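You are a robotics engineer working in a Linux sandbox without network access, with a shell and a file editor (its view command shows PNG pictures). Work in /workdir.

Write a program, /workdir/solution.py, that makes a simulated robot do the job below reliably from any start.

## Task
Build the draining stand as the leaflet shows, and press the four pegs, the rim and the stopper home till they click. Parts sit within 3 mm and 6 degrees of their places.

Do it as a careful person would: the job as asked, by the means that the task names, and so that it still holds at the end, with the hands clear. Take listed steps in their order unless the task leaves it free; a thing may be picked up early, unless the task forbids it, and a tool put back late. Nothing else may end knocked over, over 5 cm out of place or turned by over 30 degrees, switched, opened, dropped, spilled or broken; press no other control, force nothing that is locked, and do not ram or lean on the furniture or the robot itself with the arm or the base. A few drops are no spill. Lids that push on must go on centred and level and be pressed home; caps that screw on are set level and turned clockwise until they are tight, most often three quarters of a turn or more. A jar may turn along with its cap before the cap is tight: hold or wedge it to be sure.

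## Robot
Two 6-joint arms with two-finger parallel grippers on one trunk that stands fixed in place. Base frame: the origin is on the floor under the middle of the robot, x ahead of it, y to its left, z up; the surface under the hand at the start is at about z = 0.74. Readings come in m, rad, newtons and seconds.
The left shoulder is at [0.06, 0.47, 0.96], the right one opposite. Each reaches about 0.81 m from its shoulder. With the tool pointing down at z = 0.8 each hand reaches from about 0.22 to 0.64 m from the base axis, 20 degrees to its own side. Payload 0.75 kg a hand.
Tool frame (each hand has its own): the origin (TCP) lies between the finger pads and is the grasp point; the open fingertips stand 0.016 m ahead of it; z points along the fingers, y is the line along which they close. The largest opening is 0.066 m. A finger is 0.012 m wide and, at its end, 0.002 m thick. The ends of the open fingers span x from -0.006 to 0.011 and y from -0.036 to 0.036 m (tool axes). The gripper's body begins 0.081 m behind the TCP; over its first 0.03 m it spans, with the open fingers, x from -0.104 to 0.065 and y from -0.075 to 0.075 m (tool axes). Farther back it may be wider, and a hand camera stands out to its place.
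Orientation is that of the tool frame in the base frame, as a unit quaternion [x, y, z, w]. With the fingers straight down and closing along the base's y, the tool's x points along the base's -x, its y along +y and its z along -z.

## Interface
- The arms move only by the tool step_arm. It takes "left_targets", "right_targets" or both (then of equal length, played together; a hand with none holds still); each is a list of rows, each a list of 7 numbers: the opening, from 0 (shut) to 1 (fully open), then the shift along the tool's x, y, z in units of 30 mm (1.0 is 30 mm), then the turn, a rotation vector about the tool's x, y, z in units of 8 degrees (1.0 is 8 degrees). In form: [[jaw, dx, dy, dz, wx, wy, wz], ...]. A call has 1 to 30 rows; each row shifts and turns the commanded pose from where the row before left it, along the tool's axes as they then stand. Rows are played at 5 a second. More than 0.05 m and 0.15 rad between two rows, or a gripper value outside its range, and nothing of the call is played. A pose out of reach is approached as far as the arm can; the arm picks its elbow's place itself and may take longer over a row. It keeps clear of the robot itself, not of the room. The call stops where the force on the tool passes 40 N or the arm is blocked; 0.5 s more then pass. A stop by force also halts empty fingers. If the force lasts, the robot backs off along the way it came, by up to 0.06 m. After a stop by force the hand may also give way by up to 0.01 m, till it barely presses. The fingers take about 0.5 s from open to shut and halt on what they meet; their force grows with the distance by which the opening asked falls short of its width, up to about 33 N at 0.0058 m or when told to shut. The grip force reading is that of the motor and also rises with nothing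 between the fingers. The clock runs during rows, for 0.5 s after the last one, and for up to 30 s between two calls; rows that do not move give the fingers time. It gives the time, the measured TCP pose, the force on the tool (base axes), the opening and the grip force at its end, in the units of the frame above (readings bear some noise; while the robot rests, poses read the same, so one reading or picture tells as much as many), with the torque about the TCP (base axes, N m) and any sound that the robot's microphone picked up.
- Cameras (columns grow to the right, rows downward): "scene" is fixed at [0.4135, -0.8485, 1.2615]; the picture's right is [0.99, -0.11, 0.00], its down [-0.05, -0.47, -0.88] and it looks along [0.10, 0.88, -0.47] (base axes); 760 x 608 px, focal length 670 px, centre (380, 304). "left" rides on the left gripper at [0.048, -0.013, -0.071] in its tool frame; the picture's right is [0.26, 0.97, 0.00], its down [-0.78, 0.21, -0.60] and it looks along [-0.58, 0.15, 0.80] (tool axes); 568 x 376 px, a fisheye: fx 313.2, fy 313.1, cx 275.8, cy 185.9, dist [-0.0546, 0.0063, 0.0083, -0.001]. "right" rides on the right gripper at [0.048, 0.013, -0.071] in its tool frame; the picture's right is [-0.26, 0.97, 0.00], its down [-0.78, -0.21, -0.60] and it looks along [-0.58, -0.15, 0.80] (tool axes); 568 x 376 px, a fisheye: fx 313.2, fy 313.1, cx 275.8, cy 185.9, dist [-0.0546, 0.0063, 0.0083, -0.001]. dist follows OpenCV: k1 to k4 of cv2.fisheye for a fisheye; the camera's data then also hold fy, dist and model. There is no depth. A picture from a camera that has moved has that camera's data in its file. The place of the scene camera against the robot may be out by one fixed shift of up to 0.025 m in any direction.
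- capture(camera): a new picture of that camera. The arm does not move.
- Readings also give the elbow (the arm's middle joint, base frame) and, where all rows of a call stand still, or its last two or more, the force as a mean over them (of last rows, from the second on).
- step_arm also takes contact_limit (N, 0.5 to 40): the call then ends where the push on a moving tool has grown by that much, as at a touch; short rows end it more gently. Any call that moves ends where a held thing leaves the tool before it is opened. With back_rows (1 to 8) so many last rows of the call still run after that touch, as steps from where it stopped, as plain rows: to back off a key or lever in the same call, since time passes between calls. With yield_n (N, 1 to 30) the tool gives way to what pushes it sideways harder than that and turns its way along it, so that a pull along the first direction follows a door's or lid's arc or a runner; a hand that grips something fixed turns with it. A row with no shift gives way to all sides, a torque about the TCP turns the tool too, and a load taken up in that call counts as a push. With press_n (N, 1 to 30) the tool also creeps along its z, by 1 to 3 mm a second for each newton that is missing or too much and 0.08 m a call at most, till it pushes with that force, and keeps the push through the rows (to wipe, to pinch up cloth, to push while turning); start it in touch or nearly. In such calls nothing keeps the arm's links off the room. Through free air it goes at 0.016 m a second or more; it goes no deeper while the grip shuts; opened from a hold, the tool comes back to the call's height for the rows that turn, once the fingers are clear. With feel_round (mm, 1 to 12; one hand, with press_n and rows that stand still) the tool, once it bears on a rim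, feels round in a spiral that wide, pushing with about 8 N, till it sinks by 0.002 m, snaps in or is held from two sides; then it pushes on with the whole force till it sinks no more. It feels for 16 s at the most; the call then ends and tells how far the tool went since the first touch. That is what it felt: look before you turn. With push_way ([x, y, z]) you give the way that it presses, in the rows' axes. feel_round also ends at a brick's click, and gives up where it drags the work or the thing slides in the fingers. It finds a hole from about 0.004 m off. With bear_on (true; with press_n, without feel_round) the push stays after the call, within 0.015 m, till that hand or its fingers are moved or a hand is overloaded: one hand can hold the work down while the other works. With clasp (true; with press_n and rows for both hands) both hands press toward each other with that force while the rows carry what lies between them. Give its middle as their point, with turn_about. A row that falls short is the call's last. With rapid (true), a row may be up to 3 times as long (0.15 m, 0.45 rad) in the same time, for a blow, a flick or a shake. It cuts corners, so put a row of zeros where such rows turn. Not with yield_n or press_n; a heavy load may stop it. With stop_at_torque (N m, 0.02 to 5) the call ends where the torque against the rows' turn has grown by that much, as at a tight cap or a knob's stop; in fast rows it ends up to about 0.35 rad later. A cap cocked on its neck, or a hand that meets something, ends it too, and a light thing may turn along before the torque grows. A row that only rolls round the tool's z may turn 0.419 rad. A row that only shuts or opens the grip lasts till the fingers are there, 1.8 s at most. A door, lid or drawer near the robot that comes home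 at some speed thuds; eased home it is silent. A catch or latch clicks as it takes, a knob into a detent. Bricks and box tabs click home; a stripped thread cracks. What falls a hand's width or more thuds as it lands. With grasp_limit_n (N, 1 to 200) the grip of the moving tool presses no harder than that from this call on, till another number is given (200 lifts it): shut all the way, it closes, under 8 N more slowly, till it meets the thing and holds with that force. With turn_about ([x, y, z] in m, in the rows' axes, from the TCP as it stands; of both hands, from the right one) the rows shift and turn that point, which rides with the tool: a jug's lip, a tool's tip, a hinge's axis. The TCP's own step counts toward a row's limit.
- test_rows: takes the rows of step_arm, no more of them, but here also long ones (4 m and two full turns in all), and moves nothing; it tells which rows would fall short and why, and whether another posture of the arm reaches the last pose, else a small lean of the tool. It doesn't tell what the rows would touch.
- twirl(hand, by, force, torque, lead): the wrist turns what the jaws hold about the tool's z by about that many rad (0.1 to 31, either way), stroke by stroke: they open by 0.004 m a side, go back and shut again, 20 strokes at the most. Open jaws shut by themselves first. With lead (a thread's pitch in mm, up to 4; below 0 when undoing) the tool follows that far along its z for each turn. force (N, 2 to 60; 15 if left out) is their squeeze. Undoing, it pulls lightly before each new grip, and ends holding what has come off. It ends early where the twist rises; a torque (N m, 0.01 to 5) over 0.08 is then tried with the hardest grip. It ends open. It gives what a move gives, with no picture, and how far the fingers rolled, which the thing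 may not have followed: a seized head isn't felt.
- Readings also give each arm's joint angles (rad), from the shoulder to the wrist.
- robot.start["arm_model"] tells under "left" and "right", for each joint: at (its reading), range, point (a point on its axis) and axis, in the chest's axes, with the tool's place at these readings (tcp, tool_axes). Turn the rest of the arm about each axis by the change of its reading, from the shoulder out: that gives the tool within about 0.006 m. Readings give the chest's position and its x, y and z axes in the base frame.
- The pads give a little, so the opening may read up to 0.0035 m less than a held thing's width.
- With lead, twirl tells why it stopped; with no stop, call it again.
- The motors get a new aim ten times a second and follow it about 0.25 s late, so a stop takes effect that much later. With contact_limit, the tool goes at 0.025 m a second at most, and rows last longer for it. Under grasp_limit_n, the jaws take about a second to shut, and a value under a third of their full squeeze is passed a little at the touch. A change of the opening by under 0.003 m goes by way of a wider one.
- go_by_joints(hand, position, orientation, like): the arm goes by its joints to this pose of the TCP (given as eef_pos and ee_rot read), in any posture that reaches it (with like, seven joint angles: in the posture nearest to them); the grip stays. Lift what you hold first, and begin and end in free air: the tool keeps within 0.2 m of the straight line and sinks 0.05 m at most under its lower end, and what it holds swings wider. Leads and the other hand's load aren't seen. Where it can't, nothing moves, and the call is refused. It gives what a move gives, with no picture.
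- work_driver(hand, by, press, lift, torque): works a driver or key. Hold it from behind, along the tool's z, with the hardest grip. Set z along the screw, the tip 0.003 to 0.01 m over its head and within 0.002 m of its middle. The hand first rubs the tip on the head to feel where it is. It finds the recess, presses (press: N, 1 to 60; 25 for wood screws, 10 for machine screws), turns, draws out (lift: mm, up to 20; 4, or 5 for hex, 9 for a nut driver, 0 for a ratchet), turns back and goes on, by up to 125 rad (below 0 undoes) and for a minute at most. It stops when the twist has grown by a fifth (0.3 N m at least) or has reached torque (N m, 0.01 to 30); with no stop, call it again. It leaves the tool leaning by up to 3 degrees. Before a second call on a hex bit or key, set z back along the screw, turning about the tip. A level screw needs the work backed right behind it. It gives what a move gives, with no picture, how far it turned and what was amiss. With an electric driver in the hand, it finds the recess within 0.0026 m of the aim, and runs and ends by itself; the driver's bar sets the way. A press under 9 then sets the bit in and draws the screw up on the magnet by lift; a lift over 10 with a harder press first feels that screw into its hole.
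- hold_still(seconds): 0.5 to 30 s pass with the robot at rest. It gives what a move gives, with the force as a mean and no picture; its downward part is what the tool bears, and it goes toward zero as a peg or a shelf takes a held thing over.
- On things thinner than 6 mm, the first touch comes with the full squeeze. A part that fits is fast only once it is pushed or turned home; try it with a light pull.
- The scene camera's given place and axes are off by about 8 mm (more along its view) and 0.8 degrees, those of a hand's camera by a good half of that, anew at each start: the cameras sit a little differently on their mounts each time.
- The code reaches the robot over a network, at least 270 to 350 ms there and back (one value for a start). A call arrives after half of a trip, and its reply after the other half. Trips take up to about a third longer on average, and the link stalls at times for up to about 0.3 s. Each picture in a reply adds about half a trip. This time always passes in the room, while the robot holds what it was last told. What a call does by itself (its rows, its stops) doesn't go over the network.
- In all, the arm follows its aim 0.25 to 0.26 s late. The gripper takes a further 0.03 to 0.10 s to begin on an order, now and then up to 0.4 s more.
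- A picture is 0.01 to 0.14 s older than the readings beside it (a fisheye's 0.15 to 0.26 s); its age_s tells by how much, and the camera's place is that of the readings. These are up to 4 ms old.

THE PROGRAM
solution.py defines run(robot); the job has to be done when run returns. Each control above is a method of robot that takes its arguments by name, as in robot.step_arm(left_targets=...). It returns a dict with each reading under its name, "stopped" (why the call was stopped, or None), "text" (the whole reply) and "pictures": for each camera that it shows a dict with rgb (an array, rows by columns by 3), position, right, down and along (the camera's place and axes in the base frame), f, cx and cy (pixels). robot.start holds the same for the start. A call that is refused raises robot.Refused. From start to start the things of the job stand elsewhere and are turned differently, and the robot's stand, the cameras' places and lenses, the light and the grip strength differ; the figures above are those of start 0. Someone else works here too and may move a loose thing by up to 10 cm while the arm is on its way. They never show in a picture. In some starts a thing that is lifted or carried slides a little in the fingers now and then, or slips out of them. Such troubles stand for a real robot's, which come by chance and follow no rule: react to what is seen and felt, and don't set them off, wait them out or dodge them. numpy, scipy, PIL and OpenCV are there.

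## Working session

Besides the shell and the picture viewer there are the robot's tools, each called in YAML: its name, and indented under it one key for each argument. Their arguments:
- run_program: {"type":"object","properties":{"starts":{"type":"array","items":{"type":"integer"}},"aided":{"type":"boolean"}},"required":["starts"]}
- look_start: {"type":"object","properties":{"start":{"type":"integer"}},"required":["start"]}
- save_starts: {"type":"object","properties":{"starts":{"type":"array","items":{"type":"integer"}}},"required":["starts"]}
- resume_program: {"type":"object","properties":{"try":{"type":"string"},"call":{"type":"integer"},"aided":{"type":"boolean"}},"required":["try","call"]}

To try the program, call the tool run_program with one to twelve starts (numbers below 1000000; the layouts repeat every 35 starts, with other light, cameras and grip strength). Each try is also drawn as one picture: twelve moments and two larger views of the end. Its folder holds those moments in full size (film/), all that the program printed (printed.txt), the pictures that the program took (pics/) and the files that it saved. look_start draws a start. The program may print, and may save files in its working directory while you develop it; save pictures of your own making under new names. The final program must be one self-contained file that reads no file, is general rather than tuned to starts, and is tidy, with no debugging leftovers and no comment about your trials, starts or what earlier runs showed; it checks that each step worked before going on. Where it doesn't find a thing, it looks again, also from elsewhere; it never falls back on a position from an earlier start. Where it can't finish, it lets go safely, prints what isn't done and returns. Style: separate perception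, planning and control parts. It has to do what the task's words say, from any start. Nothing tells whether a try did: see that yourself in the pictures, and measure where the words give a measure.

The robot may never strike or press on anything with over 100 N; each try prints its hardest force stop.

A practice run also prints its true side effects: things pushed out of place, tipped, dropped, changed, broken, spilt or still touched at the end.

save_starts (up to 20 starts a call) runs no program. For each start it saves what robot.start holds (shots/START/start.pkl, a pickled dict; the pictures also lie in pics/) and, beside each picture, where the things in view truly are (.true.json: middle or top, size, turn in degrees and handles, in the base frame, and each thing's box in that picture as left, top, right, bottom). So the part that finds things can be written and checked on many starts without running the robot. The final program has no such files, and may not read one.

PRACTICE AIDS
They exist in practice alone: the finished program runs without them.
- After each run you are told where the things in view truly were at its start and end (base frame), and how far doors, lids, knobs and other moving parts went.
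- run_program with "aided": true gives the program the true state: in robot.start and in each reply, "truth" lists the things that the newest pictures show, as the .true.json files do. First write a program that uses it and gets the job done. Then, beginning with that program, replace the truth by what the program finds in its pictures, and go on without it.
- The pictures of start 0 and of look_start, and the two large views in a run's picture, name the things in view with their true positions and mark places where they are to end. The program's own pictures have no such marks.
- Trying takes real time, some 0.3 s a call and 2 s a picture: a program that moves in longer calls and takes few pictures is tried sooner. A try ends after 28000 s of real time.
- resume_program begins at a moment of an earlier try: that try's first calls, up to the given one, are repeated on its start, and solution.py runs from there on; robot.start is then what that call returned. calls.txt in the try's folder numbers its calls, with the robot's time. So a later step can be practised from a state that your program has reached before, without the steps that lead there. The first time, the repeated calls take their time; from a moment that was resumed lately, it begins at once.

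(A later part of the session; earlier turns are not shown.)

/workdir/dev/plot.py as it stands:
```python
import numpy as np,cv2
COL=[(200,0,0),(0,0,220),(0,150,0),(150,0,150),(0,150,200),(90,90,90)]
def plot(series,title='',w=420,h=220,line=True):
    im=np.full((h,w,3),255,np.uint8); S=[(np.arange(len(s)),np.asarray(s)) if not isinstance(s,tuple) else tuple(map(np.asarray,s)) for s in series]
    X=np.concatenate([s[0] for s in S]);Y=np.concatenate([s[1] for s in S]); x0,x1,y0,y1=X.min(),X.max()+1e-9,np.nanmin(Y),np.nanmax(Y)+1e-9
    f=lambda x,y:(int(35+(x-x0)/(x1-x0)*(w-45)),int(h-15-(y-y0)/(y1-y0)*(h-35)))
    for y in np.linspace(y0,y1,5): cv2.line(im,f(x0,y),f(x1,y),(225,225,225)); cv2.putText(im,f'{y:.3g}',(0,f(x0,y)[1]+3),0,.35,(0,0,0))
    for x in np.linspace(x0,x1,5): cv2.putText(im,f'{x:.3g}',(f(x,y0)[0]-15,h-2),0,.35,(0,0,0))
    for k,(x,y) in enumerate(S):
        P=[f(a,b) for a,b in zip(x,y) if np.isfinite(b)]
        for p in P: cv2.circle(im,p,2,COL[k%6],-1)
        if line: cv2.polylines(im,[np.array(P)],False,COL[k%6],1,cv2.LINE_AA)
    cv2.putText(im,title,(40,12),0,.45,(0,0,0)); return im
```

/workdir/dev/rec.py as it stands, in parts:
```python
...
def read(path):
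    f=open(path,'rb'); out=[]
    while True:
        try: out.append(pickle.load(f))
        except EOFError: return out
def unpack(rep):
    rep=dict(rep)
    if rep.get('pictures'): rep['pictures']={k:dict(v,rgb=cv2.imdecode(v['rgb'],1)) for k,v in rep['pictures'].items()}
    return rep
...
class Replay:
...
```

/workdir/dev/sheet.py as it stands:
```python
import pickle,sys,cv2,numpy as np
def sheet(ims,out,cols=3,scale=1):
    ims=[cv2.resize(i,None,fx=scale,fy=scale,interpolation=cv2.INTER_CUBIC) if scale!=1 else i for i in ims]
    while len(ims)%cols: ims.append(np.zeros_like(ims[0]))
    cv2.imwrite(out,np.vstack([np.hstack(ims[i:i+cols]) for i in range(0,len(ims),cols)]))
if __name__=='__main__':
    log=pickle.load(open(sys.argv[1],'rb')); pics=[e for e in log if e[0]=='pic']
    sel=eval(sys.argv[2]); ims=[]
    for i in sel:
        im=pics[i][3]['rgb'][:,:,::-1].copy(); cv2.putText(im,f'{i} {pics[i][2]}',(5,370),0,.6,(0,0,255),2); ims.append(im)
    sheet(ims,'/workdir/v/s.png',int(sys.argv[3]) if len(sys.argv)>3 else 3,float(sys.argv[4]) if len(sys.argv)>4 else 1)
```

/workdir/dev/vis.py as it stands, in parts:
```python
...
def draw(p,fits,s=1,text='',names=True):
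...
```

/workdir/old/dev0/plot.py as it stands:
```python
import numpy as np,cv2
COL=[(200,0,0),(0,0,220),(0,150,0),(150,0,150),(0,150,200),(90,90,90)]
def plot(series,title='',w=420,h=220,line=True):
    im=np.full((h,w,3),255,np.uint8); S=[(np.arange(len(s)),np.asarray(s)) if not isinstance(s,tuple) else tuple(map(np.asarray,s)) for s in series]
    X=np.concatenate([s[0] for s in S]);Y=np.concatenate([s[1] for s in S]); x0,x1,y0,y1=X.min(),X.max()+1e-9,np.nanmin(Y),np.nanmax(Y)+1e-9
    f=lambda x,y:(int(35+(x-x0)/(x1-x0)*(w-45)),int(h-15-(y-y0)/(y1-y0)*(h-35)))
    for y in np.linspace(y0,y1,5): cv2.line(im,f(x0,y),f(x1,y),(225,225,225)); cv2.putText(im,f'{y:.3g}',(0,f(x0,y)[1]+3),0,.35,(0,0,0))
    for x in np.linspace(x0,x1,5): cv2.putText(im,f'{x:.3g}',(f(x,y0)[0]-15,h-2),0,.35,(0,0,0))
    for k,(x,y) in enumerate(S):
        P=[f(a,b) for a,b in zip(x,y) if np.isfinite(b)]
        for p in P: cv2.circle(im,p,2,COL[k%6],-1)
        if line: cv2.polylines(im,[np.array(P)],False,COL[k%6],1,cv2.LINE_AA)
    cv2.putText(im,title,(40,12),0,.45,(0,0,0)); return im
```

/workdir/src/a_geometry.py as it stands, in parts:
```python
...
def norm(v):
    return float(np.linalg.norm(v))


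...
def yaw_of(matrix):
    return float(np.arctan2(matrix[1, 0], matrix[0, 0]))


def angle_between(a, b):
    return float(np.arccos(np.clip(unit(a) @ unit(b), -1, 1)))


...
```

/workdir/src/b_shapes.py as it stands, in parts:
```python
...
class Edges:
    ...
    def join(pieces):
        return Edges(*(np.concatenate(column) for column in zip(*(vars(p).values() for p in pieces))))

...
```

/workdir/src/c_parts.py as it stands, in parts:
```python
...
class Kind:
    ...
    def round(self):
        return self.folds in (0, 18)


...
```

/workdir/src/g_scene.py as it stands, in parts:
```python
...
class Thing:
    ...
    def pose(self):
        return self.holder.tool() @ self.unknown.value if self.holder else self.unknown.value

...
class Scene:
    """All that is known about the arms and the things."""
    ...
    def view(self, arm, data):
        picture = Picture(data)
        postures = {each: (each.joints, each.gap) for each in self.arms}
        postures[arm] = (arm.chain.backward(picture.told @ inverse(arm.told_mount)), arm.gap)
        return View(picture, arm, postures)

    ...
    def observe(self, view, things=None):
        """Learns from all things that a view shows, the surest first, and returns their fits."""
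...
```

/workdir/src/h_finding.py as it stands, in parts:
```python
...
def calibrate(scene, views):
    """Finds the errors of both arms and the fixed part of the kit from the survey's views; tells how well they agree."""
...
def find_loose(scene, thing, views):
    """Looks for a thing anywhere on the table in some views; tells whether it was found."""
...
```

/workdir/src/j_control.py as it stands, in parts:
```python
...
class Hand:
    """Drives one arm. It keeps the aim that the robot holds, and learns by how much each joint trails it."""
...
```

run_program:
  starts: [0,7,15,20,21,29,24,33,6,17,28,34]
  aided: true

```text
start 0: the program ran to its end; ended at 71 s after 35 calls; force stops 0; side effects: none; picture: runs/009_start0/film.png
truly, at the start (base frame, m): draining base middle [0.525, 0.065, 0.763], turned -90.0 degrees; plate rail middle [0.365, 0.33, 0.761], turned -90.0 degrees; plate rail middle [0.42, 0.33, 0.761], turned -90.0 degrees; peg bar middle [0.329, 0.007, 0.762], turned -90.0 degrees; plate hoop middle [0.55, 0.435, 0.802], turned -90.0 degrees; plate hoop middle [0.55, 0.399, 0.802], turned -90.0 degrees; plate hoop middle [0.55, 0.363, 0.802], turned -90.0 degrees; plate hoop middle [0.55, 0.327, 0.802], turned -90.0 degrees; plate hoop middle [0.55, 0.291, 0.802], turned -90.0 degrees; plate hoop middle [0.55, 0.255, 0.802], turned -90.0 degrees; drain grid middle [0.381, -0.257, 0.756], turned -68.0 degrees; cutlery sleeve middle [0.498, -0.407, 0.768], turned 174.0 degrees; glass peg middle [0.585, -0.147, 0.806], turned -90.0 degrees; glass peg middle [0.585, -0.192, 0.806], turned -90.0 degrees; glass peg middle [0.585, -0.237, 0.806], turned -90.0 degrees; glass peg middle [0.585, -0.282, 0.806], turned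 -90.0 degrees
truly, at the end (base frame, m): draining base middle [0.525, 0.065, 0.763], turned -90.0 degrees; plate rail middle [0.365, 0.33, 0.761], turned -90.0 degrees; plate rail middle [0.42, 0.33, 0.761], turned -90.0 degrees; peg bar middle [0.329, 0.007, 0.762], turned -90.0 degrees; plate hoop middle [0.55, 0.435, 0.802], turned -90.0 degrees; plate hoop middle [0.55, 0.399, 0.802], turned -90.0 degrees; plate hoop middle [0.55, 0.363, 0.802], turned -90.0 degrees; plate hoop middle [0.55, 0.327, 0.802], turned -90.0 degrees; plate hoop middle [0.55, 0.291, 0.802], turned -90.0 degrees; plate hoop middle [0.55, 0.255, 0.802], turned -90.0 degrees; drain grid middle [0.381, -0.257, 0.756], turned -68.0 degrees; cutlery sleeve middle [0.498, -0.407, 0.768], turned 174.0 degrees; glass peg middle [0.585, -0.147, 0.806], turned -90.0 degrees; glass peg middle [0.585, -0.192, 0.806], turned -90.0 degrees; glass peg middle [0.585, -0.237, 0.806], turned -90.0 degrees; glass peg middle [0.585, -0.282, 0.806], turned -90.0 degrees

start 7: the program ran to its end; ended at 68 s after 35 calls; force stops 0; side effects: none; picture: runs/009_start7/film.png
truly, at the start (base frame, m): draining base middle [0.575, 0.015, 0.763], turned -90.0 degrees; plate rail middle [0.362, 0.193, 0.758], turned -95.0 degrees; plate rail middle [0.461, 0.303, 0.761], turned 83.0 degrees; peg bar middle [0.388, -0.043, 0.762], turned -83.0 degrees; plate hoop middle [0.6, 0.385, 0.802], turned -90.0 degrees; plate hoop middle [0.6, 0.349, 0.802], turned -90.0 degrees; plate hoop middle [0.6, 0.313, 0.802], turned -90.0 degrees; plate hoop middle [0.6, 0.277, 0.802], turned -90.0 degrees; plate hoop middle [0.6, 0.241, 0.802], turned -90.0 degrees; plate hoop middle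 [0.6, 0.205, 0.802], turned -90.0 degrees; drain grid middle [0.434, -0.228, 0.756], turned -41.0 degrees; cutlery sleeve middle [0.594, -0.419, 0.788], turned 105.0 degrees; glass peg middle [0.635, -0.197, 0.806], turned -90.0 degrees; glass peg middle [0.635, -0.242, 0.806], turned -90.0 degrees; glass peg middle [0.635, -0.287, 0.806], turned -90.0 degrees; glass peg middle [0.635, -0.332, 0.806], turned -90.0 degrees
truly, at the end (base frame, m): draining base middle [0.575, 0.015, 0.763], turned -90.0 degrees; plate rail middle [0.362, 0.193, 0.758], turned -95.0 degrees; plate rail middle [0.461, 0.303, 0.761], turned 83.0 degrees; peg bar middle [0.388, -0.043, 0.762], turned -83.0 degrees; plate hoop middle [0.6, 0.385, 0.802], turned -90.0 degrees; plate hoop middle [0.6, 0.349, 0.802], turned -90.0 degrees; plate hoop middle [0.6, 0.313, 0.802], turned -90.0 degrees; plate hoop middle [0.6, 0.277, 0.802], turned -90.0 degrees; plate hoop middle [0.6, 0.241, 0.802], turned -90.0 degrees; plate hoop middle [0.6, 0.205, 0.802], turned -90.0 degrees; drain grid middle [0.434, -0.228, 0.756], turned -41.0 degrees; cutlery sleeve middle [0.594, -0.419, 0.788], turned 105.0 degrees; glass peg middle [0.635, -0.197, 0.806], turned -90.0 degrees; glass peg middle [0.635, -0.242, 0.806], turned -90.0 degrees; glass peg middle [0.635, -0.287, 0.806], turned -90.0 degrees; glass peg middle [0.635, -0.332, 0.806], turned -90.0 degrees

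start 15: the program ran to its end; ended at 69 s after 35 calls; force stops 0; side effects: none; picture: runs/009_start15/film.png
truly, at the start (base frame, m): draining base middle [0.575, 0.115, 0.763], turned -90.0 degrees; plate rail middle [0.415, 0.38, 0.761], turned -90.0 degrees; plate rail middle [0.47, 0.38, 0.761], turned -90.0 degrees; peg bar middle [0.42, 0.115, 0.762], turned -90.0 degrees; plate hoop middle [0.6, 0.485, 0.802], turned -90.0 degrees; plate hoop middle [0.6, 0.449, 0.802], turned -90.0 degrees; plate hoop middle [0.6, 0.413, 0.802], turned -90.0 degrees; plate hoop middle [0.6, 0.377, 0.802], turned -90.0 degrees; plate hoop middle [0.6, 0.341, 0.802], turned -90.0 degrees; plate hoop middle [0.6, 0.305, 0.802], turned -90.0 degrees; drain grid middle [0.395, -0.105, 0.756], turned 59.0 degrees; cutlery sleeve middle [0.54, -0.161, 0.794], turned -11.0 degrees; glass peg middle [0.635, -0.097, 0.806], turned -90.0 degrees; glass peg middle [0.635, -0.142, 0.806], turned -90.0 degrees; glass peg middle [0.635, -0.187, 0.806], turned -90.0 degrees; glass peg middle [0.635, -0.232, 0.806], turned -90.0 degrees
truly, at the end (base frame, m): draining base middle [0.575, 0.115, 0.763], turned -90.0 degrees; plate rail middle [0.415, 0.38, 0.761], turned -90.0 degrees; plate rail middle [0.47, 0.38, 0.761], turned -90.0 degrees; peg bar middle [0.42, 0.115, 0.762], turned -90.0 degrees; plate hoop middle [0.6, 0.485, 0.802], turned -90.0 degrees; plate hoop middle [0.6, 0.449, 0.802], turned -90.0 degrees; plate hoop middle [0.6, 0.413, 0.802], turned -90.0 degrees; plate hoop middle [0.6, 0.377, 0.802], turned -90.0 degrees; plate hoop middle [0.6, 0.341, 0.802], turned -90.0 degrees; plate hoop middle [0.6, 0.305, 0.802], turned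 -90.0 degrees; drain grid middle [0.395, -0.105, 0.756], turned 59.0 degrees; cutlery sleeve middle [0.54, -0.161, 0.794], turned -11.0 degrees; glass peg middle [0.635, -0.097, 0.806], turned -90.0 degrees; glass peg middle [0.635, -0.142, 0.806], turned -90.0 degrees; glass peg middle [0.635, -0.187, 0.806], turned -90.0 degrees; glass peg middle [0.635, -0.232, 0.806], turned -90.0 degrees

start 20: the program ran to its end; ended at 70 s after 35 calls; force stops 0; side effects: none; picture: runs/009_start20/film.png
truly, at the start (base frame, m): draining base middle [0.525, 0.065, 0.763], turned -90.0 degrees; plate rail middle [0.364, 0.206, 0.761], turned -89.0 degrees; plate rail middle [0.481, 0.495, 0.749], turned -7.0 degrees; peg bar middle [0.35, -0.033, 0.762], turned -100.0 degrees; plate hoop middle [0.55, 0.435, 0.802], turned -90.0 degrees; plate hoop middle [0.55, 0.399, 0.802], turned -90.0 degrees; plate hoop middle [0.55, 0.363, 0.802], turned -90.0 degrees; plate hoop middle [0.55, 0.327, 0.802], turned -90.0 degrees; plate hoop middle [0.55, 0.291, 0.802], turned -90.0 degrees; plate hoop middle [0.55, 0.255, 0.802], turned -90.0 degrees; drain grid middle [0.318, -0.187, 0.756], turned -118.0 degrees; cutlery sleeve middle [0.446, -0.14, 0.794], turned 178.0 degrees; glass peg middle [0.585, -0.147, 0.806], turned -90.0 degrees; glass peg middle [0.585, -0.192, 0.806], turned -90.0 degrees; glass peg middle [0.585, -0.237, 0.806], turned -90.0 degrees; glass peg middle [0.585, -0.282, 0.806], turned -90.0 degrees
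truly, at the end (base frame, m): draining base middle [0.525, 0.065, 0.763], turned -90.0 degrees; plate rail middle [0.364, 0.206, 0.761], turned -89.0 degrees; plate rail middle [0.481, 0.495, 0.749], turned -7.0 degrees; peg bar middle [0.35, -0.033, 0.762], turned -100.0 degrees; plate hoop middle [0.55, 0.435, 0.802], turned -90.0 degrees; plate hoop middle [0.55, 0.363, 0.802], turned -90.0 degrees; plate hoop middle [0.55, 0.327, 0.802], turned -90.0 degrees; plate hoop middle [0.55, 0.291, 0.802], turned -90.0 degrees; plate hoop middle [0.55, 0.255, 0.802], turned -90.0 degrees; drain grid middle [0.318, -0.187, 0.756], turned -118.0 degrees; cutlery sleeve middle [0.446, -0.14, 0.794], turned 178.0 degrees; glass peg middle [0.585, -0.147, 0.806], turned -90.0 degrees; glass peg middle [0.585, -0.192, 0.806], turned -90.0 degrees; glass peg middle [0.585, -0.237, 0.806], turned -90.0 degrees; glass peg middle [0.585, -0.282, 0.806], turned -90.0 degrees; sleeve rim middle [0.407, -0.292, 0.76], turned -144.0 degrees

start 21: the program ran to its end; ended at 71 s after 35 calls; force stops 0; side effects: none; picture: runs/009_start21/film.png
truly, at the start (base frame, m): draining base middle [0.475, 0.015, 0.763], turned -90.0 degrees; plate rail middle [0.333, 0.291, 0.761], turned 97.0 degrees; plate rail middle [0.403, 0.279, 0.761], turned 80.0 degrees; peg bar middle [0.286, 0.006, 0.762], turned -99.0 degrees; plate hoop middle [0.5, 0.385, 0.802], turned -90.0 degrees; plate hoop middle [0.5, 0.349, 0.802], turned -90.0 degrees; plate hoop middle [0.5, 0.313, 0.802], turned -90.0 degrees; plate hoop middle [0.5, 0.277, 0.802], turned -90.0 degrees; plate hoop middle [0.5, 0.241, 0.802], turned -90.0 degrees; plate hoop middle [0.5, 0.205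, 0.802], turned -90.0 degrees; drain grid middle [0.46, -0.225, 0.756], turned 72.0 degrees; cutlery sleeve middle [0.458, -0.314, 0.794], turned -94.0 degrees; glass peg middle [0.535, -0.197, 0.806], turned -90.0 degrees; glass peg middle [0.535, -0.242, 0.806], turned -90.0 degrees; glass peg middle [0.535, -0.287, 0.806], turned -90.0 degrees; glass peg middle [0.535, -0.332, 0.806], turned -90.0 degrees
truly, at the end (base frame, m): draining base middle [0.475, 0.015, 0.763], turned -90.0 degrees; plate rail middle [0.333, 0.291, 0.761], turned 97.0 degrees; plate rail middle [0.403, 0.279, 0.761], turned 80.0 degrees; peg bar middle [0.286, 0.006, 0.762], turned -99.0 degrees; plate hoop middle [0.5, 0.385, 0.802], turned -90.0 degrees; plate hoop middle [0.5, 0.349, 0.802], turned -90.0 degrees; plate hoop middle [0.5, 0.313, 0.802], turned -90.0 degrees; plate hoop middle [0.5, 0.277, 0.802], turned -90.0 degrees; plate hoop middle [0.5, 0.241, 0.802], turned -90.0 degrees; plate hoop middle [0.5, 0.205, 0.802], turned -90.0 degrees; drain grid middle [0.46, -0.225, 0.756], turned 72.0 degrees; cutlery sleeve middle [0.458, -0.314, 0.794], turned -94.0 degrees; glass peg middle [0.535, -0.197, 0.806], turned -90.0 degrees; glass peg middle [0.535, -0.242, 0.806], turned -90.0 degrees; glass peg middle [0.535, -0.287, 0.806], turned -90.0 degrees; glass peg middle [0.535, -0.332, 0.806], turned -90.0 degrees

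start 29: the program ran to its end; ended at 71 s after 35 calls; force stops 0; side effects: none; picture: runs/009_start29/film.png
truly, at the start (base frame, m): draining base middle [0.541, -0.003, 0.763], turned 96.0 degrees; plate rail middle [0.368, 0.337, 0.761], turned -85.0 degrees; plate rail middle [0.603, 0.456, 0.749], turned -12.0 degrees; peg bar middle [0.37, 0.015, 0.762], turned -90.0 degrees; plate hoop middle [0.55, 0.385, 0.802], turned -90.0 degrees; plate hoop middle [0.55, 0.349, 0.802], turned -90.0 degrees; plate hoop middle [0.55, 0.313, 0.802], turned -90.0 degrees; plate hoop middle [0.55, 0.277, 0.802], turned -90.0 degrees; plate hoop middle [0.55, 0.241, 0.802], turned -90.0 degrees; plate hoop middle [0.55, 0.205, 0.802], turned -90.0 degrees; drain grid middle [0.51, -0.399, 0.751], turned 8.0 degrees; cutlery sleeve middle [0.49, -0.32, 0.794], turned -90.0 degrees; glass peg middle [0.585, -0.197, 0.806], turned -90.0 degrees; glass peg middle [0.585, -0.242, 0.806], turned -90.0 degrees; glass peg middle [0.585, -0.287, 0.806], turned -90.0 degrees; glass peg middle [0.585, -0.332, 0.806], turned -90.0 degrees
truly, at the end (base frame, m): draining base middle [0.541, -0.003, 0.763], turned 96.0 degrees; plate rail middle [0.368, 0.337, 0.761], turned -85.0 degrees; plate rail middle [0.603, 0.456, 0.749], turned -12.0 degrees; peg bar middle [0.37, 0.015, 0.762], turned -90.0 degrees; plate hoop middle [0.55, 0.385, 0.802], turned -90.0 degrees; plate hoop middle [0.55, 0.349, 0.802], turned -90.0 degrees; plate hoop middle [0.55, 0.313, 0.802], turned -90.0 degrees; plate hoop middle [0.55, 0.277, 0.802], turned -90.0 degrees; plate hoop middle [0.55, 0.241, 0.802], turned -90.0 degrees; plate hoop middle [0.55, 0.205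, 0.802], turned -90.0 degrees; drain grid middle [0.51, -0.399, 0.751], turned 8.0 degrees; cutlery sleeve middle [0.49, -0.32, 0.794], turned -90.0 degrees; glass peg middle [0.585, -0.197, 0.806], turned -90.0 degrees; glass peg middle [0.585, -0.242, 0.806], turned -90.0 degrees; glass peg middle [0.585, -0.287, 0.806], turned -90.0 degrees; glass peg middle [0.585, -0.332, 0.806], turned -90.0 degrees

start 24: the program ran to its end; ended at 69 s after 35 calls; force stops 0; side effects: none; picture: runs/009_start24/film.png
truly, at the start (base frame, m): draining base middle [0.525, 0.015, 0.763], turned -90.0 degrees; plate rail middle [0.378, 0.341, 0.761], turned 71.0 degrees; plate rail middle [0.617, 0.455, 0.749], turned -178.0 degrees; peg bar middle [0.37, 0.015, 0.762], turned -90.0 degrees; plate hoop middle [0.55, 0.385, 0.802], turned -90.0 degrees; plate hoop middle [0.55, 0.349, 0.802], turned -90.0 degrees; plate hoop middle [0.55, 0.313, 0.802], turned -90.0 degrees; plate hoop middle [0.55, 0.277, 0.802], turned -90.0 degrees; plate hoop middle [0.55, 0.241, 0.802], turned -90.0 degrees; plate hoop middle [0.55, 0.205, 0.802], turned -90.0 degrees; drain grid middle [0.738, -0.403, 0.744], turned 176.0 degrees; cutlery sleeve middle [0.437, -0.464, 0.768], turned -176.0 degrees; glass peg middle [0.585, -0.197, 0.806], turned -90.0 degrees; glass peg middle [0.585, -0.242, 0.806], turned -90.0 degrees; glass peg middle [0.585, -0.287, 0.806], turned -90.0 degrees; glass peg middle [0.585, -0.332, 0.806], turned -90.0 degrees
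truly, at the end (base frame, m): draining base middle [0.525, 0.015, 0.763], turned -90.0 degrees; plate rail middle [0.378, 0.341, 0.761], turned 71.0 degrees; plate rail middle [0.617, 0.455, 0.749], turned -178.0 degrees; peg bar middle [0.37, 0.015, 0.762], turned -90.0 degrees; plate hoop middle [0.55, 0.385, 0.802], turned -90.0 degrees; plate hoop middle [0.55, 0.349, 0.802], turned -90.0 degrees; plate hoop middle [0.55, 0.313, 0.802], turned -90.0 degrees; plate hoop middle [0.55, 0.277, 0.802], turned -90.0 degrees; plate hoop middle [0.55, 0.241, 0.802], turned -90.0 degrees; plate hoop middle [0.55, 0.205, 0.802], turned -90.0 degrees; drain grid middle [0.738, -0.403, 0.744], turned 176.0 degrees; cutlery sleeve middle [0.437, -0.464, 0.768], turned -176.0 degrees; glass peg middle [0.585, -0.197, 0.806], turned -90.0 degrees; glass peg middle [0.585, -0.242, 0.806], turned -90.0 degrees; glass peg middle [0.585, -0.287, 0.806], turned -90.0 degrees; glass peg middle [0.585, -0.332, 0.806], turned -90.0 degrees

start 33: the program ran to its end; ended at 68 s after 35 calls; force stops 0; side effects: none; picture: runs/009_start33/film.png
truly, at the start (base frame, m): draining base middle [0.517, 0.013, 0.763], turned -90.0 degrees; plate rail middle [0.449, 0.427, 0.749], turned -1.0 degrees; plate rail middle [0.318, 0.213, 0.761], turned 89.0 degrees; peg bar middle [0.35, -0.04, 0.762], turned -93.0 degrees; plate hoop middle [0.541, 0.383, 0.802], turned -90.0 degrees; plate hoop middle [0.541, 0.347, 0.802], turned -90.0 degrees; plate hoop middle [0.541, 0.311, 0.802], turned -90.0 degrees; plate hoop middle [0.541, 0.275, 0.802], turned -90.0 degrees; plate hoop middle [0.542, 0.239, 0.802], turned -90.0 degrees; plate hoop middle [0.542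, 0.203, 0.802], turned -90.0 degrees; drain grid middle [0.497, -0.237, 0.756], turned 49.0 degrees; cutlery sleeve middle [0.666, -0.273, 0.788], turned 60.0 degrees; glass peg middle [0.578, -0.2, 0.806], turned -90.0 degrees; glass peg middle [0.578, -0.245, 0.806], turned -90.0 degrees; glass peg middle [0.578, -0.29, 0.806], turned -90.0 degrees; glass peg middle [0.578, -0.335, 0.806], turned -90.0 degrees
truly, at the end (base frame, m): draining base middle [0.517, 0.013, 0.763], turned -90.0 degrees; plate rail middle [0.449, 0.427, 0.749], turned -1.0 degrees; plate rail middle [0.318, 0.213, 0.761], turned 89.0 degrees; peg bar middle [0.35, -0.04, 0.762], turned -93.0 degrees; plate hoop middle [0.541, 0.383, 0.802], turned -90.0 degrees; plate hoop middle [0.541, 0.347, 0.802], turned -90.0 degrees; plate hoop middle [0.541, 0.311, 0.802], turned -90.0 degrees; plate hoop middle [0.541, 0.275, 0.802], turned -90.0 degrees; plate hoop middle [0.542, 0.239, 0.802], turned -90.0 degrees; plate hoop middle [0.542, 0.203, 0.802], turned -90.0 degrees; drain grid middle [0.497, -0.237, 0.756], turned 49.0 degrees; cutlery sleeve middle [0.666, -0.273, 0.788], turned 60.0 degrees; glass peg middle [0.578, -0.2, 0.806], turned -90.0 degrees; glass peg middle [0.578, -0.245, 0.806], turned -90.0 degrees; glass peg middle [0.578, -0.29, 0.806], turned -90.0 degrees; glass peg middle [0.578, -0.335, 0.806], turned -90.0 degrees

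start 6: the program ran to its end; ended at 71 s after 35 calls; force stops 0; side effects: none; picture: runs/009_start6/film.png
truly, at the start (base frame, m): draining base middle [0.471, 0.112, 0.763], turned -90.0 degrees; plate rail middle [0.482, 0.574, 0.749], turned -8.0 degrees; plate rail middle [0.365, 0.376, 0.761], turned -90.0 degrees; peg bar middle [0.304, 0.17, 0.762], turned -83.0 degrees; plate hoop middle [0.494, 0.482, 0.802], turned -90.0 degrees; plate hoop middle [0.494, 0.446, 0.802], turned -90.0 degrees; plate hoop middle [0.494, 0.41, 0.802], turned -90.0 degrees; plate hoop middle [0.495, 0.374, 0.802], turned -90.0 degrees; plate hoop middle [0.495, 0.338, 0.802], turned -90.0 degrees; plate hoop middle [0.495, 0.302, 0.802], turned -90.0 degrees; drain grid middle [0.416, -0.352, 0.744], turned -38.0 degrees; cutlery sleeve middle [0.633, -0.156, 0.782], turned 163.0 degrees; glass peg middle [0.532, -0.1, 0.806], turned -90.0 degrees; glass peg middle [0.532, -0.145, 0.806], turned -90.0 degrees; glass peg middle [0.533, -0.19, 0.806], turned -90.0 degrees; glass peg middle [0.533, -0.235, 0.806], turned -90.0 degrees
truly, at the end (base frame, m): draining base middle [0.471, 0.112, 0.763], turned -90.0 degrees; plate rail middle [0.482, 0.574, 0.749], turned -8.0 degrees; plate rail middle [0.365, 0.376, 0.761], turned -90.0 degrees; peg bar middle [0.304, 0.17, 0.762], turned -83.0 degrees; plate hoop middle [0.494, 0.482, 0.802], turned -90.0 degrees; plate hoop middle [0.494, 0.446, 0.802], turned -90.0 degrees; plate hoop middle [0.494, 0.41, 0.802], turned -90.0 degrees; plate hoop middle [0.495, 0.374, 0.802], turned -90.0 degrees; plate hoop middle [0.495, 0.338, 0.802], turned -90.0 degrees; plate hoop middle [0.495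, 0.302, 0.802], turned -90.0 degrees; drain grid middle [0.416, -0.352, 0.744], turned -38.0 degrees; cutlery sleeve middle [0.633, -0.156, 0.782], turned 163.0 degrees; glass peg middle [0.532, -0.1, 0.806], turned -90.0 degrees; glass peg middle [0.532, -0.145, 0.806], turned -90.0 degrees; glass peg middle [0.533, -0.19, 0.806], turned -90.0 degrees; glass peg middle [0.533, -0.235, 0.806], turned -90.0 degrees

start 17: the program ran to its end; ended at 71 s after 35 calls; force stops 0; side effects: none; picture: runs/009_start17/film.png
truly, at the start (base frame, m): draining base middle [0.519, 0.007, 0.763], turned -89.0 degrees; plate rail middle [0.356, 0.271, 0.761], turned -89.0 degrees; plate rail middle [0.411, 0.271, 0.761], turned -89.0 degrees; peg bar middle [0.364, 0.006, 0.762], turned -89.0 degrees; plate hoop middle [0.54, 0.378, 0.802], turned -89.0 degrees; plate hoop middle [0.541, 0.342, 0.802], turned -89.0 degrees; plate hoop middle [0.541, 0.306, 0.802], turned -89.0 degrees; plate hoop middle [0.541, 0.27, 0.802], turned -89.0 degrees; plate hoop middle [0.542, 0.234, 0.802], turned -89.0 degrees; plate hoop middle [0.542, 0.198, 0.802], turned -89.0 degrees; drain grid middle [0.76, -0.293, 0.744], turned 61.0 degrees; cutlery sleeve middle [0.487, -0.357, 0.794], turned -134.0 degrees; glass peg middle [0.581, -0.205, 0.806], turned -89.0 degrees; glass peg middle [0.582, -0.25, 0.806], turned -89.0 degrees; glass peg middle [0.582, -0.295, 0.806], turned -89.0 degrees; glass peg middle [0.582, -0.34, 0.806], turned -89.0 degrees
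truly, at the end (base frame, m): draining base middle [0.519, 0.007, 0.763], turned -89.0 degrees; plate rail middle [0.356, 0.271, 0.761], turned -89.0 degrees; plate rail middle [0.411, 0.271, 0.761], turned -89.0 degrees; peg bar middle [0.364, 0.006, 0.762], turned -89.0 degrees; plate hoop middle [0.54, 0.378, 0.802], turned -89.0 degrees; plate hoop middle [0.541, 0.342, 0.802], turned -89.0 degrees; plate hoop middle [0.541, 0.306, 0.802], turned -89.0 degrees; plate hoop middle [0.541, 0.27, 0.802], turned -89.0 degrees; plate hoop middle [0.542, 0.234, 0.802], turned -89.0 degrees; plate hoop middle [0.542, 0.198, 0.802], turned -89.0 degrees; drain grid middle [0.76, -0.293, 0.744], turned 61.0 degrees; cutlery sleeve middle [0.487, -0.357, 0.794], turned -134.0 degrees; glass peg middle [0.581, -0.205, 0.806], turned -89.0 degrees; glass peg middle [0.582, -0.25, 0.806], turned -89.0 degrees; glass peg middle [0.582, -0.295, 0.806], turned -89.0 degrees; glass peg middle [0.582, -0.34, 0.806], turned -89.0 degrees

start 28: the program ran to its end; ended at 69 s after 35 calls; force stops 0; side effects: none; picture: runs/009_start28/film.png
truly, at the start (base frame, m): draining base middle [0.575, 0.065, 0.763], turned -90.0 degrees; plate rail middle [0.362, 0.387, 0.758], turned 95.0 degrees; plate rail middle [0.47, 0.33, 0.761], turned -90.0 degrees; peg bar middle [0.42, 0.065, 0.762], turned -90.0 degrees; plate hoop middle [0.6, 0.435, 0.802], turned -90.0 degrees; plate hoop middle [0.6, 0.399, 0.802], turned -90.0 degrees; plate hoop middle [0.6, 0.363, 0.802], turned -90.0 degrees; plate hoop middle [0.6, 0.327, 0.802], turned -90.0 degrees; plate hoop middle [0.6, 0.291, 0.802], turned -90.0 degrees; plate hoop middle [0.6, 0.255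, 0.802], turned -90.0 degrees; drain grid middle [0.392, -0.332, 0.756], turned 29.0 degrees; cutlery sleeve middle [0.538, -0.208, 0.794], turned -124.0 degrees; glass peg middle [0.635, -0.147, 0.806], turned -90.0 degrees; glass peg middle [0.635, -0.192, 0.806], turned -90.0 degrees; glass peg middle [0.635, -0.237, 0.806], turned -90.0 degrees; glass peg middle [0.635, -0.282, 0.806], turned -90.0 degrees
truly, at the end (base frame, m): draining base middle [0.575, 0.065, 0.763], turned -90.0 degrees; plate rail middle [0.362, 0.387, 0.758], turned 95.0 degrees; plate rail middle [0.47, 0.33, 0.761], turned -90.0 degrees; peg bar middle [0.42, 0.065, 0.762], turned -90.0 degrees; plate hoop middle [0.6, 0.435, 0.802], turned -90.0 degrees; plate hoop middle [0.6, 0.399, 0.802], turned -90.0 degrees; plate hoop middle [0.6, 0.363, 0.802], turned -90.0 degrees; plate hoop middle [0.6, 0.327, 0.802], turned -90.0 degrees; plate hoop middle [0.6, 0.291, 0.802], turned -90.0 degrees; plate hoop middle [0.6, 0.255, 0.802], turned -90.0 degrees; drain grid middle [0.392, -0.332, 0.756], turned 29.0 degrees; cutlery sleeve middle [0.538, -0.208, 0.794], turned -124.0 degrees; glass peg middle [0.635, -0.147, 0.806], turned -90.0 degrees; glass peg middle [0.635, -0.192, 0.806], turned -90.0 degrees; glass peg middle [0.635, -0.237, 0.806], turned -90.0 degrees; glass peg middle [0.635, -0.282, 0.806], turned -90.0 degrees

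start 34: the program ran to its end; ended at 70 s after 35 calls; force stops 0; side effects: none; picture: runs/009_start34/film.png
truly, at the start (base frame, m): draining base middle [0.525, 0.015, 0.763], turned -90.0 degrees; plate rail middle [0.334, 0.291, 0.761], turned 81.0 degrees; plate rail middle [0.446, 0.378, 0.761], turned 84.0 degrees; peg bar middle [0.359, -0.052, 0.762], turned -102.0 degrees; plate hoop middle [0.55, 0.385, 0.802], turned -90.0 degrees; plate hoop middle [0.55, 0.349, 0.802], turned -90.0 degrees; plate hoop middle [0.55, 0.313, 0.802], turned -90.0 degrees; plate hoop middle [0.55, 0.277, 0.802], turned -90.0 degrees; plate hoop middle [0.55, 0.241, 0.802], turned -90.0 degrees; plate hoop middle [0.55, 0.205, 0.802], turned -90.0 degrees; drain grid middle [0.668, -0.313, 0.744], turned -114.0 degrees; cutlery sleeve middle [0.317, -0.442, 0.768], turned 175.0 degrees; glass peg middle [0.585, -0.197, 0.806], turned -90.0 degrees; glass peg middle [0.585, -0.242, 0.806], turned -90.0 degrees; glass peg middle [0.585, -0.287, 0.806], turned -90.0 degrees; glass peg middle [0.585, -0.332, 0.806], turned -90.0 degrees
truly, at the end (base frame, m): draining base middle [0.525, 0.015, 0.763], turned -90.0 degrees; plate rail middle [0.334, 0.291, 0.761], turned 81.0 degrees; plate rail middle [0.446, 0.378, 0.761], turned 84.0 degrees; peg bar middle [0.359, -0.052, 0.762], turned -102.0 degrees; plate hoop middle [0.55, 0.385, 0.802], turned -90.0 degrees; plate hoop middle [0.55, 0.349, 0.802], turned -90.0 degrees; plate hoop middle [0.55, 0.313, 0.802], turned -90.0 degrees; plate hoop middle [0.55, 0.277, 0.802], turned -90.0 degrees; plate hoop middle [0.55, 0.241, 0.802], turned -90.0 degrees; plate hoop middle [0.55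, 0.205, 0.802], turned -90.0 degrees; drain grid middle [0.668, -0.313, 0.744], turned -114.0 degrees; cutlery sleeve middle [0.317, -0.442, 0.768], turned 175.0 degrees; glass peg middle [0.585, -0.197, 0.806], turned -90.0 degrees; glass peg middle [0.585, -0.242, 0.806], turned -90.0 degrees; glass peg middle [0.585, -0.287, 0.806], turned -90.0 degrees; glass peg middle [0.585, -0.332, 0.806], turned -90.0 degrees
```

```bash
cd /workdir/dev; cat > t3.py <<'E'
from vis import *
from rec import *
import json
def survey_views(run):
    R=Replay(f'/workdir/runs/{run}/log.pkl'); S=Scene(R.start); H=Hand(R,S,S.left); V=[]; truth={}
    for nm,kw,rep in R.log[1:]:
        if nm=='capture':
            a=S.left if kw['camera']=='left' else S.right; V.append(S.view(a,unpack(rep)['pictures'][a.name]))
            for t in rep.get('truth') or []: truth[(t['name'],tuple(np.round(t['centre'],3)))]=t
            if len(V)==16: break
        else: H.read(rep)
    return S,V,list(truth.values())
NAME={'base':'draining base','rail':'plate rail','peg bar':'peg bar','hoop':'plate hoop','peg':'glass peg','grid':'drain grid','sleeve':'cutlery sleeve','rim':'sleeve rim','stopper':'stopper'}
def compare(t,truth):
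    c=[x for x in truth if NAME.get(t.kind.name,'?') in x['name']]
    if not c: return f'at {t.middle*1e3} T{angle_between(t.pose[:3,2],EZ)/DEG:.0f}'
    x=min(c,key=lambda x:norm(t.middle-x['centre'])); return f"{np.round((t.middle-x['centre'])*1e3).astype(int)} T{angle_between(t.pose[:3,2],EZ)/DEG:.0f}/{x['tilt']}"
if __name__=='__main__':
  for s in sys.argv[1:]:
    S,V,truth=survey_views(f'009_start{s}' if '_' not in s else s); t0=time.time(); seen={}; sc={}
    HOOKS[:]=[lambda n,*a: seen.__setitem__(a[1],a[2]) if n=='observed' else sc.__setitem__(a[1],a[2]) if n=='found' else None]
    ag=calibrate(S,V); t1=time.time()
    for t in[S.bar,*S.rails,S.sleeve,S.rim,S.grid,S.stopper]: find_loose(S,t,V)
    t2=time.time()
    for v in V: S.observe(v)
    print(s,f'agree {ag:.2f} time {t1-t0:.0f}+{t2-t1:.0f} yaw {yaw_of(S.base.pose)/DEG:.1f}','base',compare(S.base,truth),'hoop',compare(S.hoops[0],truth),'peg',compare(S.pegs[0],truth))
    print('   ',' | '.join(f'{t.kind.name} {sc[t]:.2f} {compare(t,truth) if t.found else "LOST"}' for t in sc))
    sheet([draw(v.picture,seen[v]) for v in V],f'../v/sv{s}.png',4)
E
python3 t3.py 0 7
```

```text
0 agree 0.72 time 7+13 yaw -90.1 base [10 -2  0] T0/0 hoop [10 -2 -2] T0/0 peg [10 -2 -1] T0/0
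    peg bar 0.74 [11 -2  0] T4/0 | rail 0.86 [10 -2  0] T1/0 | rail 0.80 [10 -2  0] T1/0 | sleeve 0.62 [11 -1  0] T90/90 | rim 0.77 at [ 509.03 -241.35  759.54] T0 | grid 0.87 [10 -1 -1] T0/0 | stopper 0.89 at [ 447.37 -118.54  762.03] T0
7 agree 0.72 time 7+22 yaw -90.6 base [-1 -6  0] T0/0 hoop [ 1 -6 -2] T0/0 peg [-3 -6 -1] T0/0
    peg bar 0.78 [-1 -4  0] T0/0 | rail 0.85 [ 2 -5  0] T0/0 | rail 0.81 [ 1 -5 -1] T26/29 | sleeve 0.81 [-5 -5 -1] T13/13 | rim 0.84 at [ 456.36 -380.04  759.48] T0 | grid 0.84 [-3 -4  0] T0/0 | stopper 0.18 LOST
```

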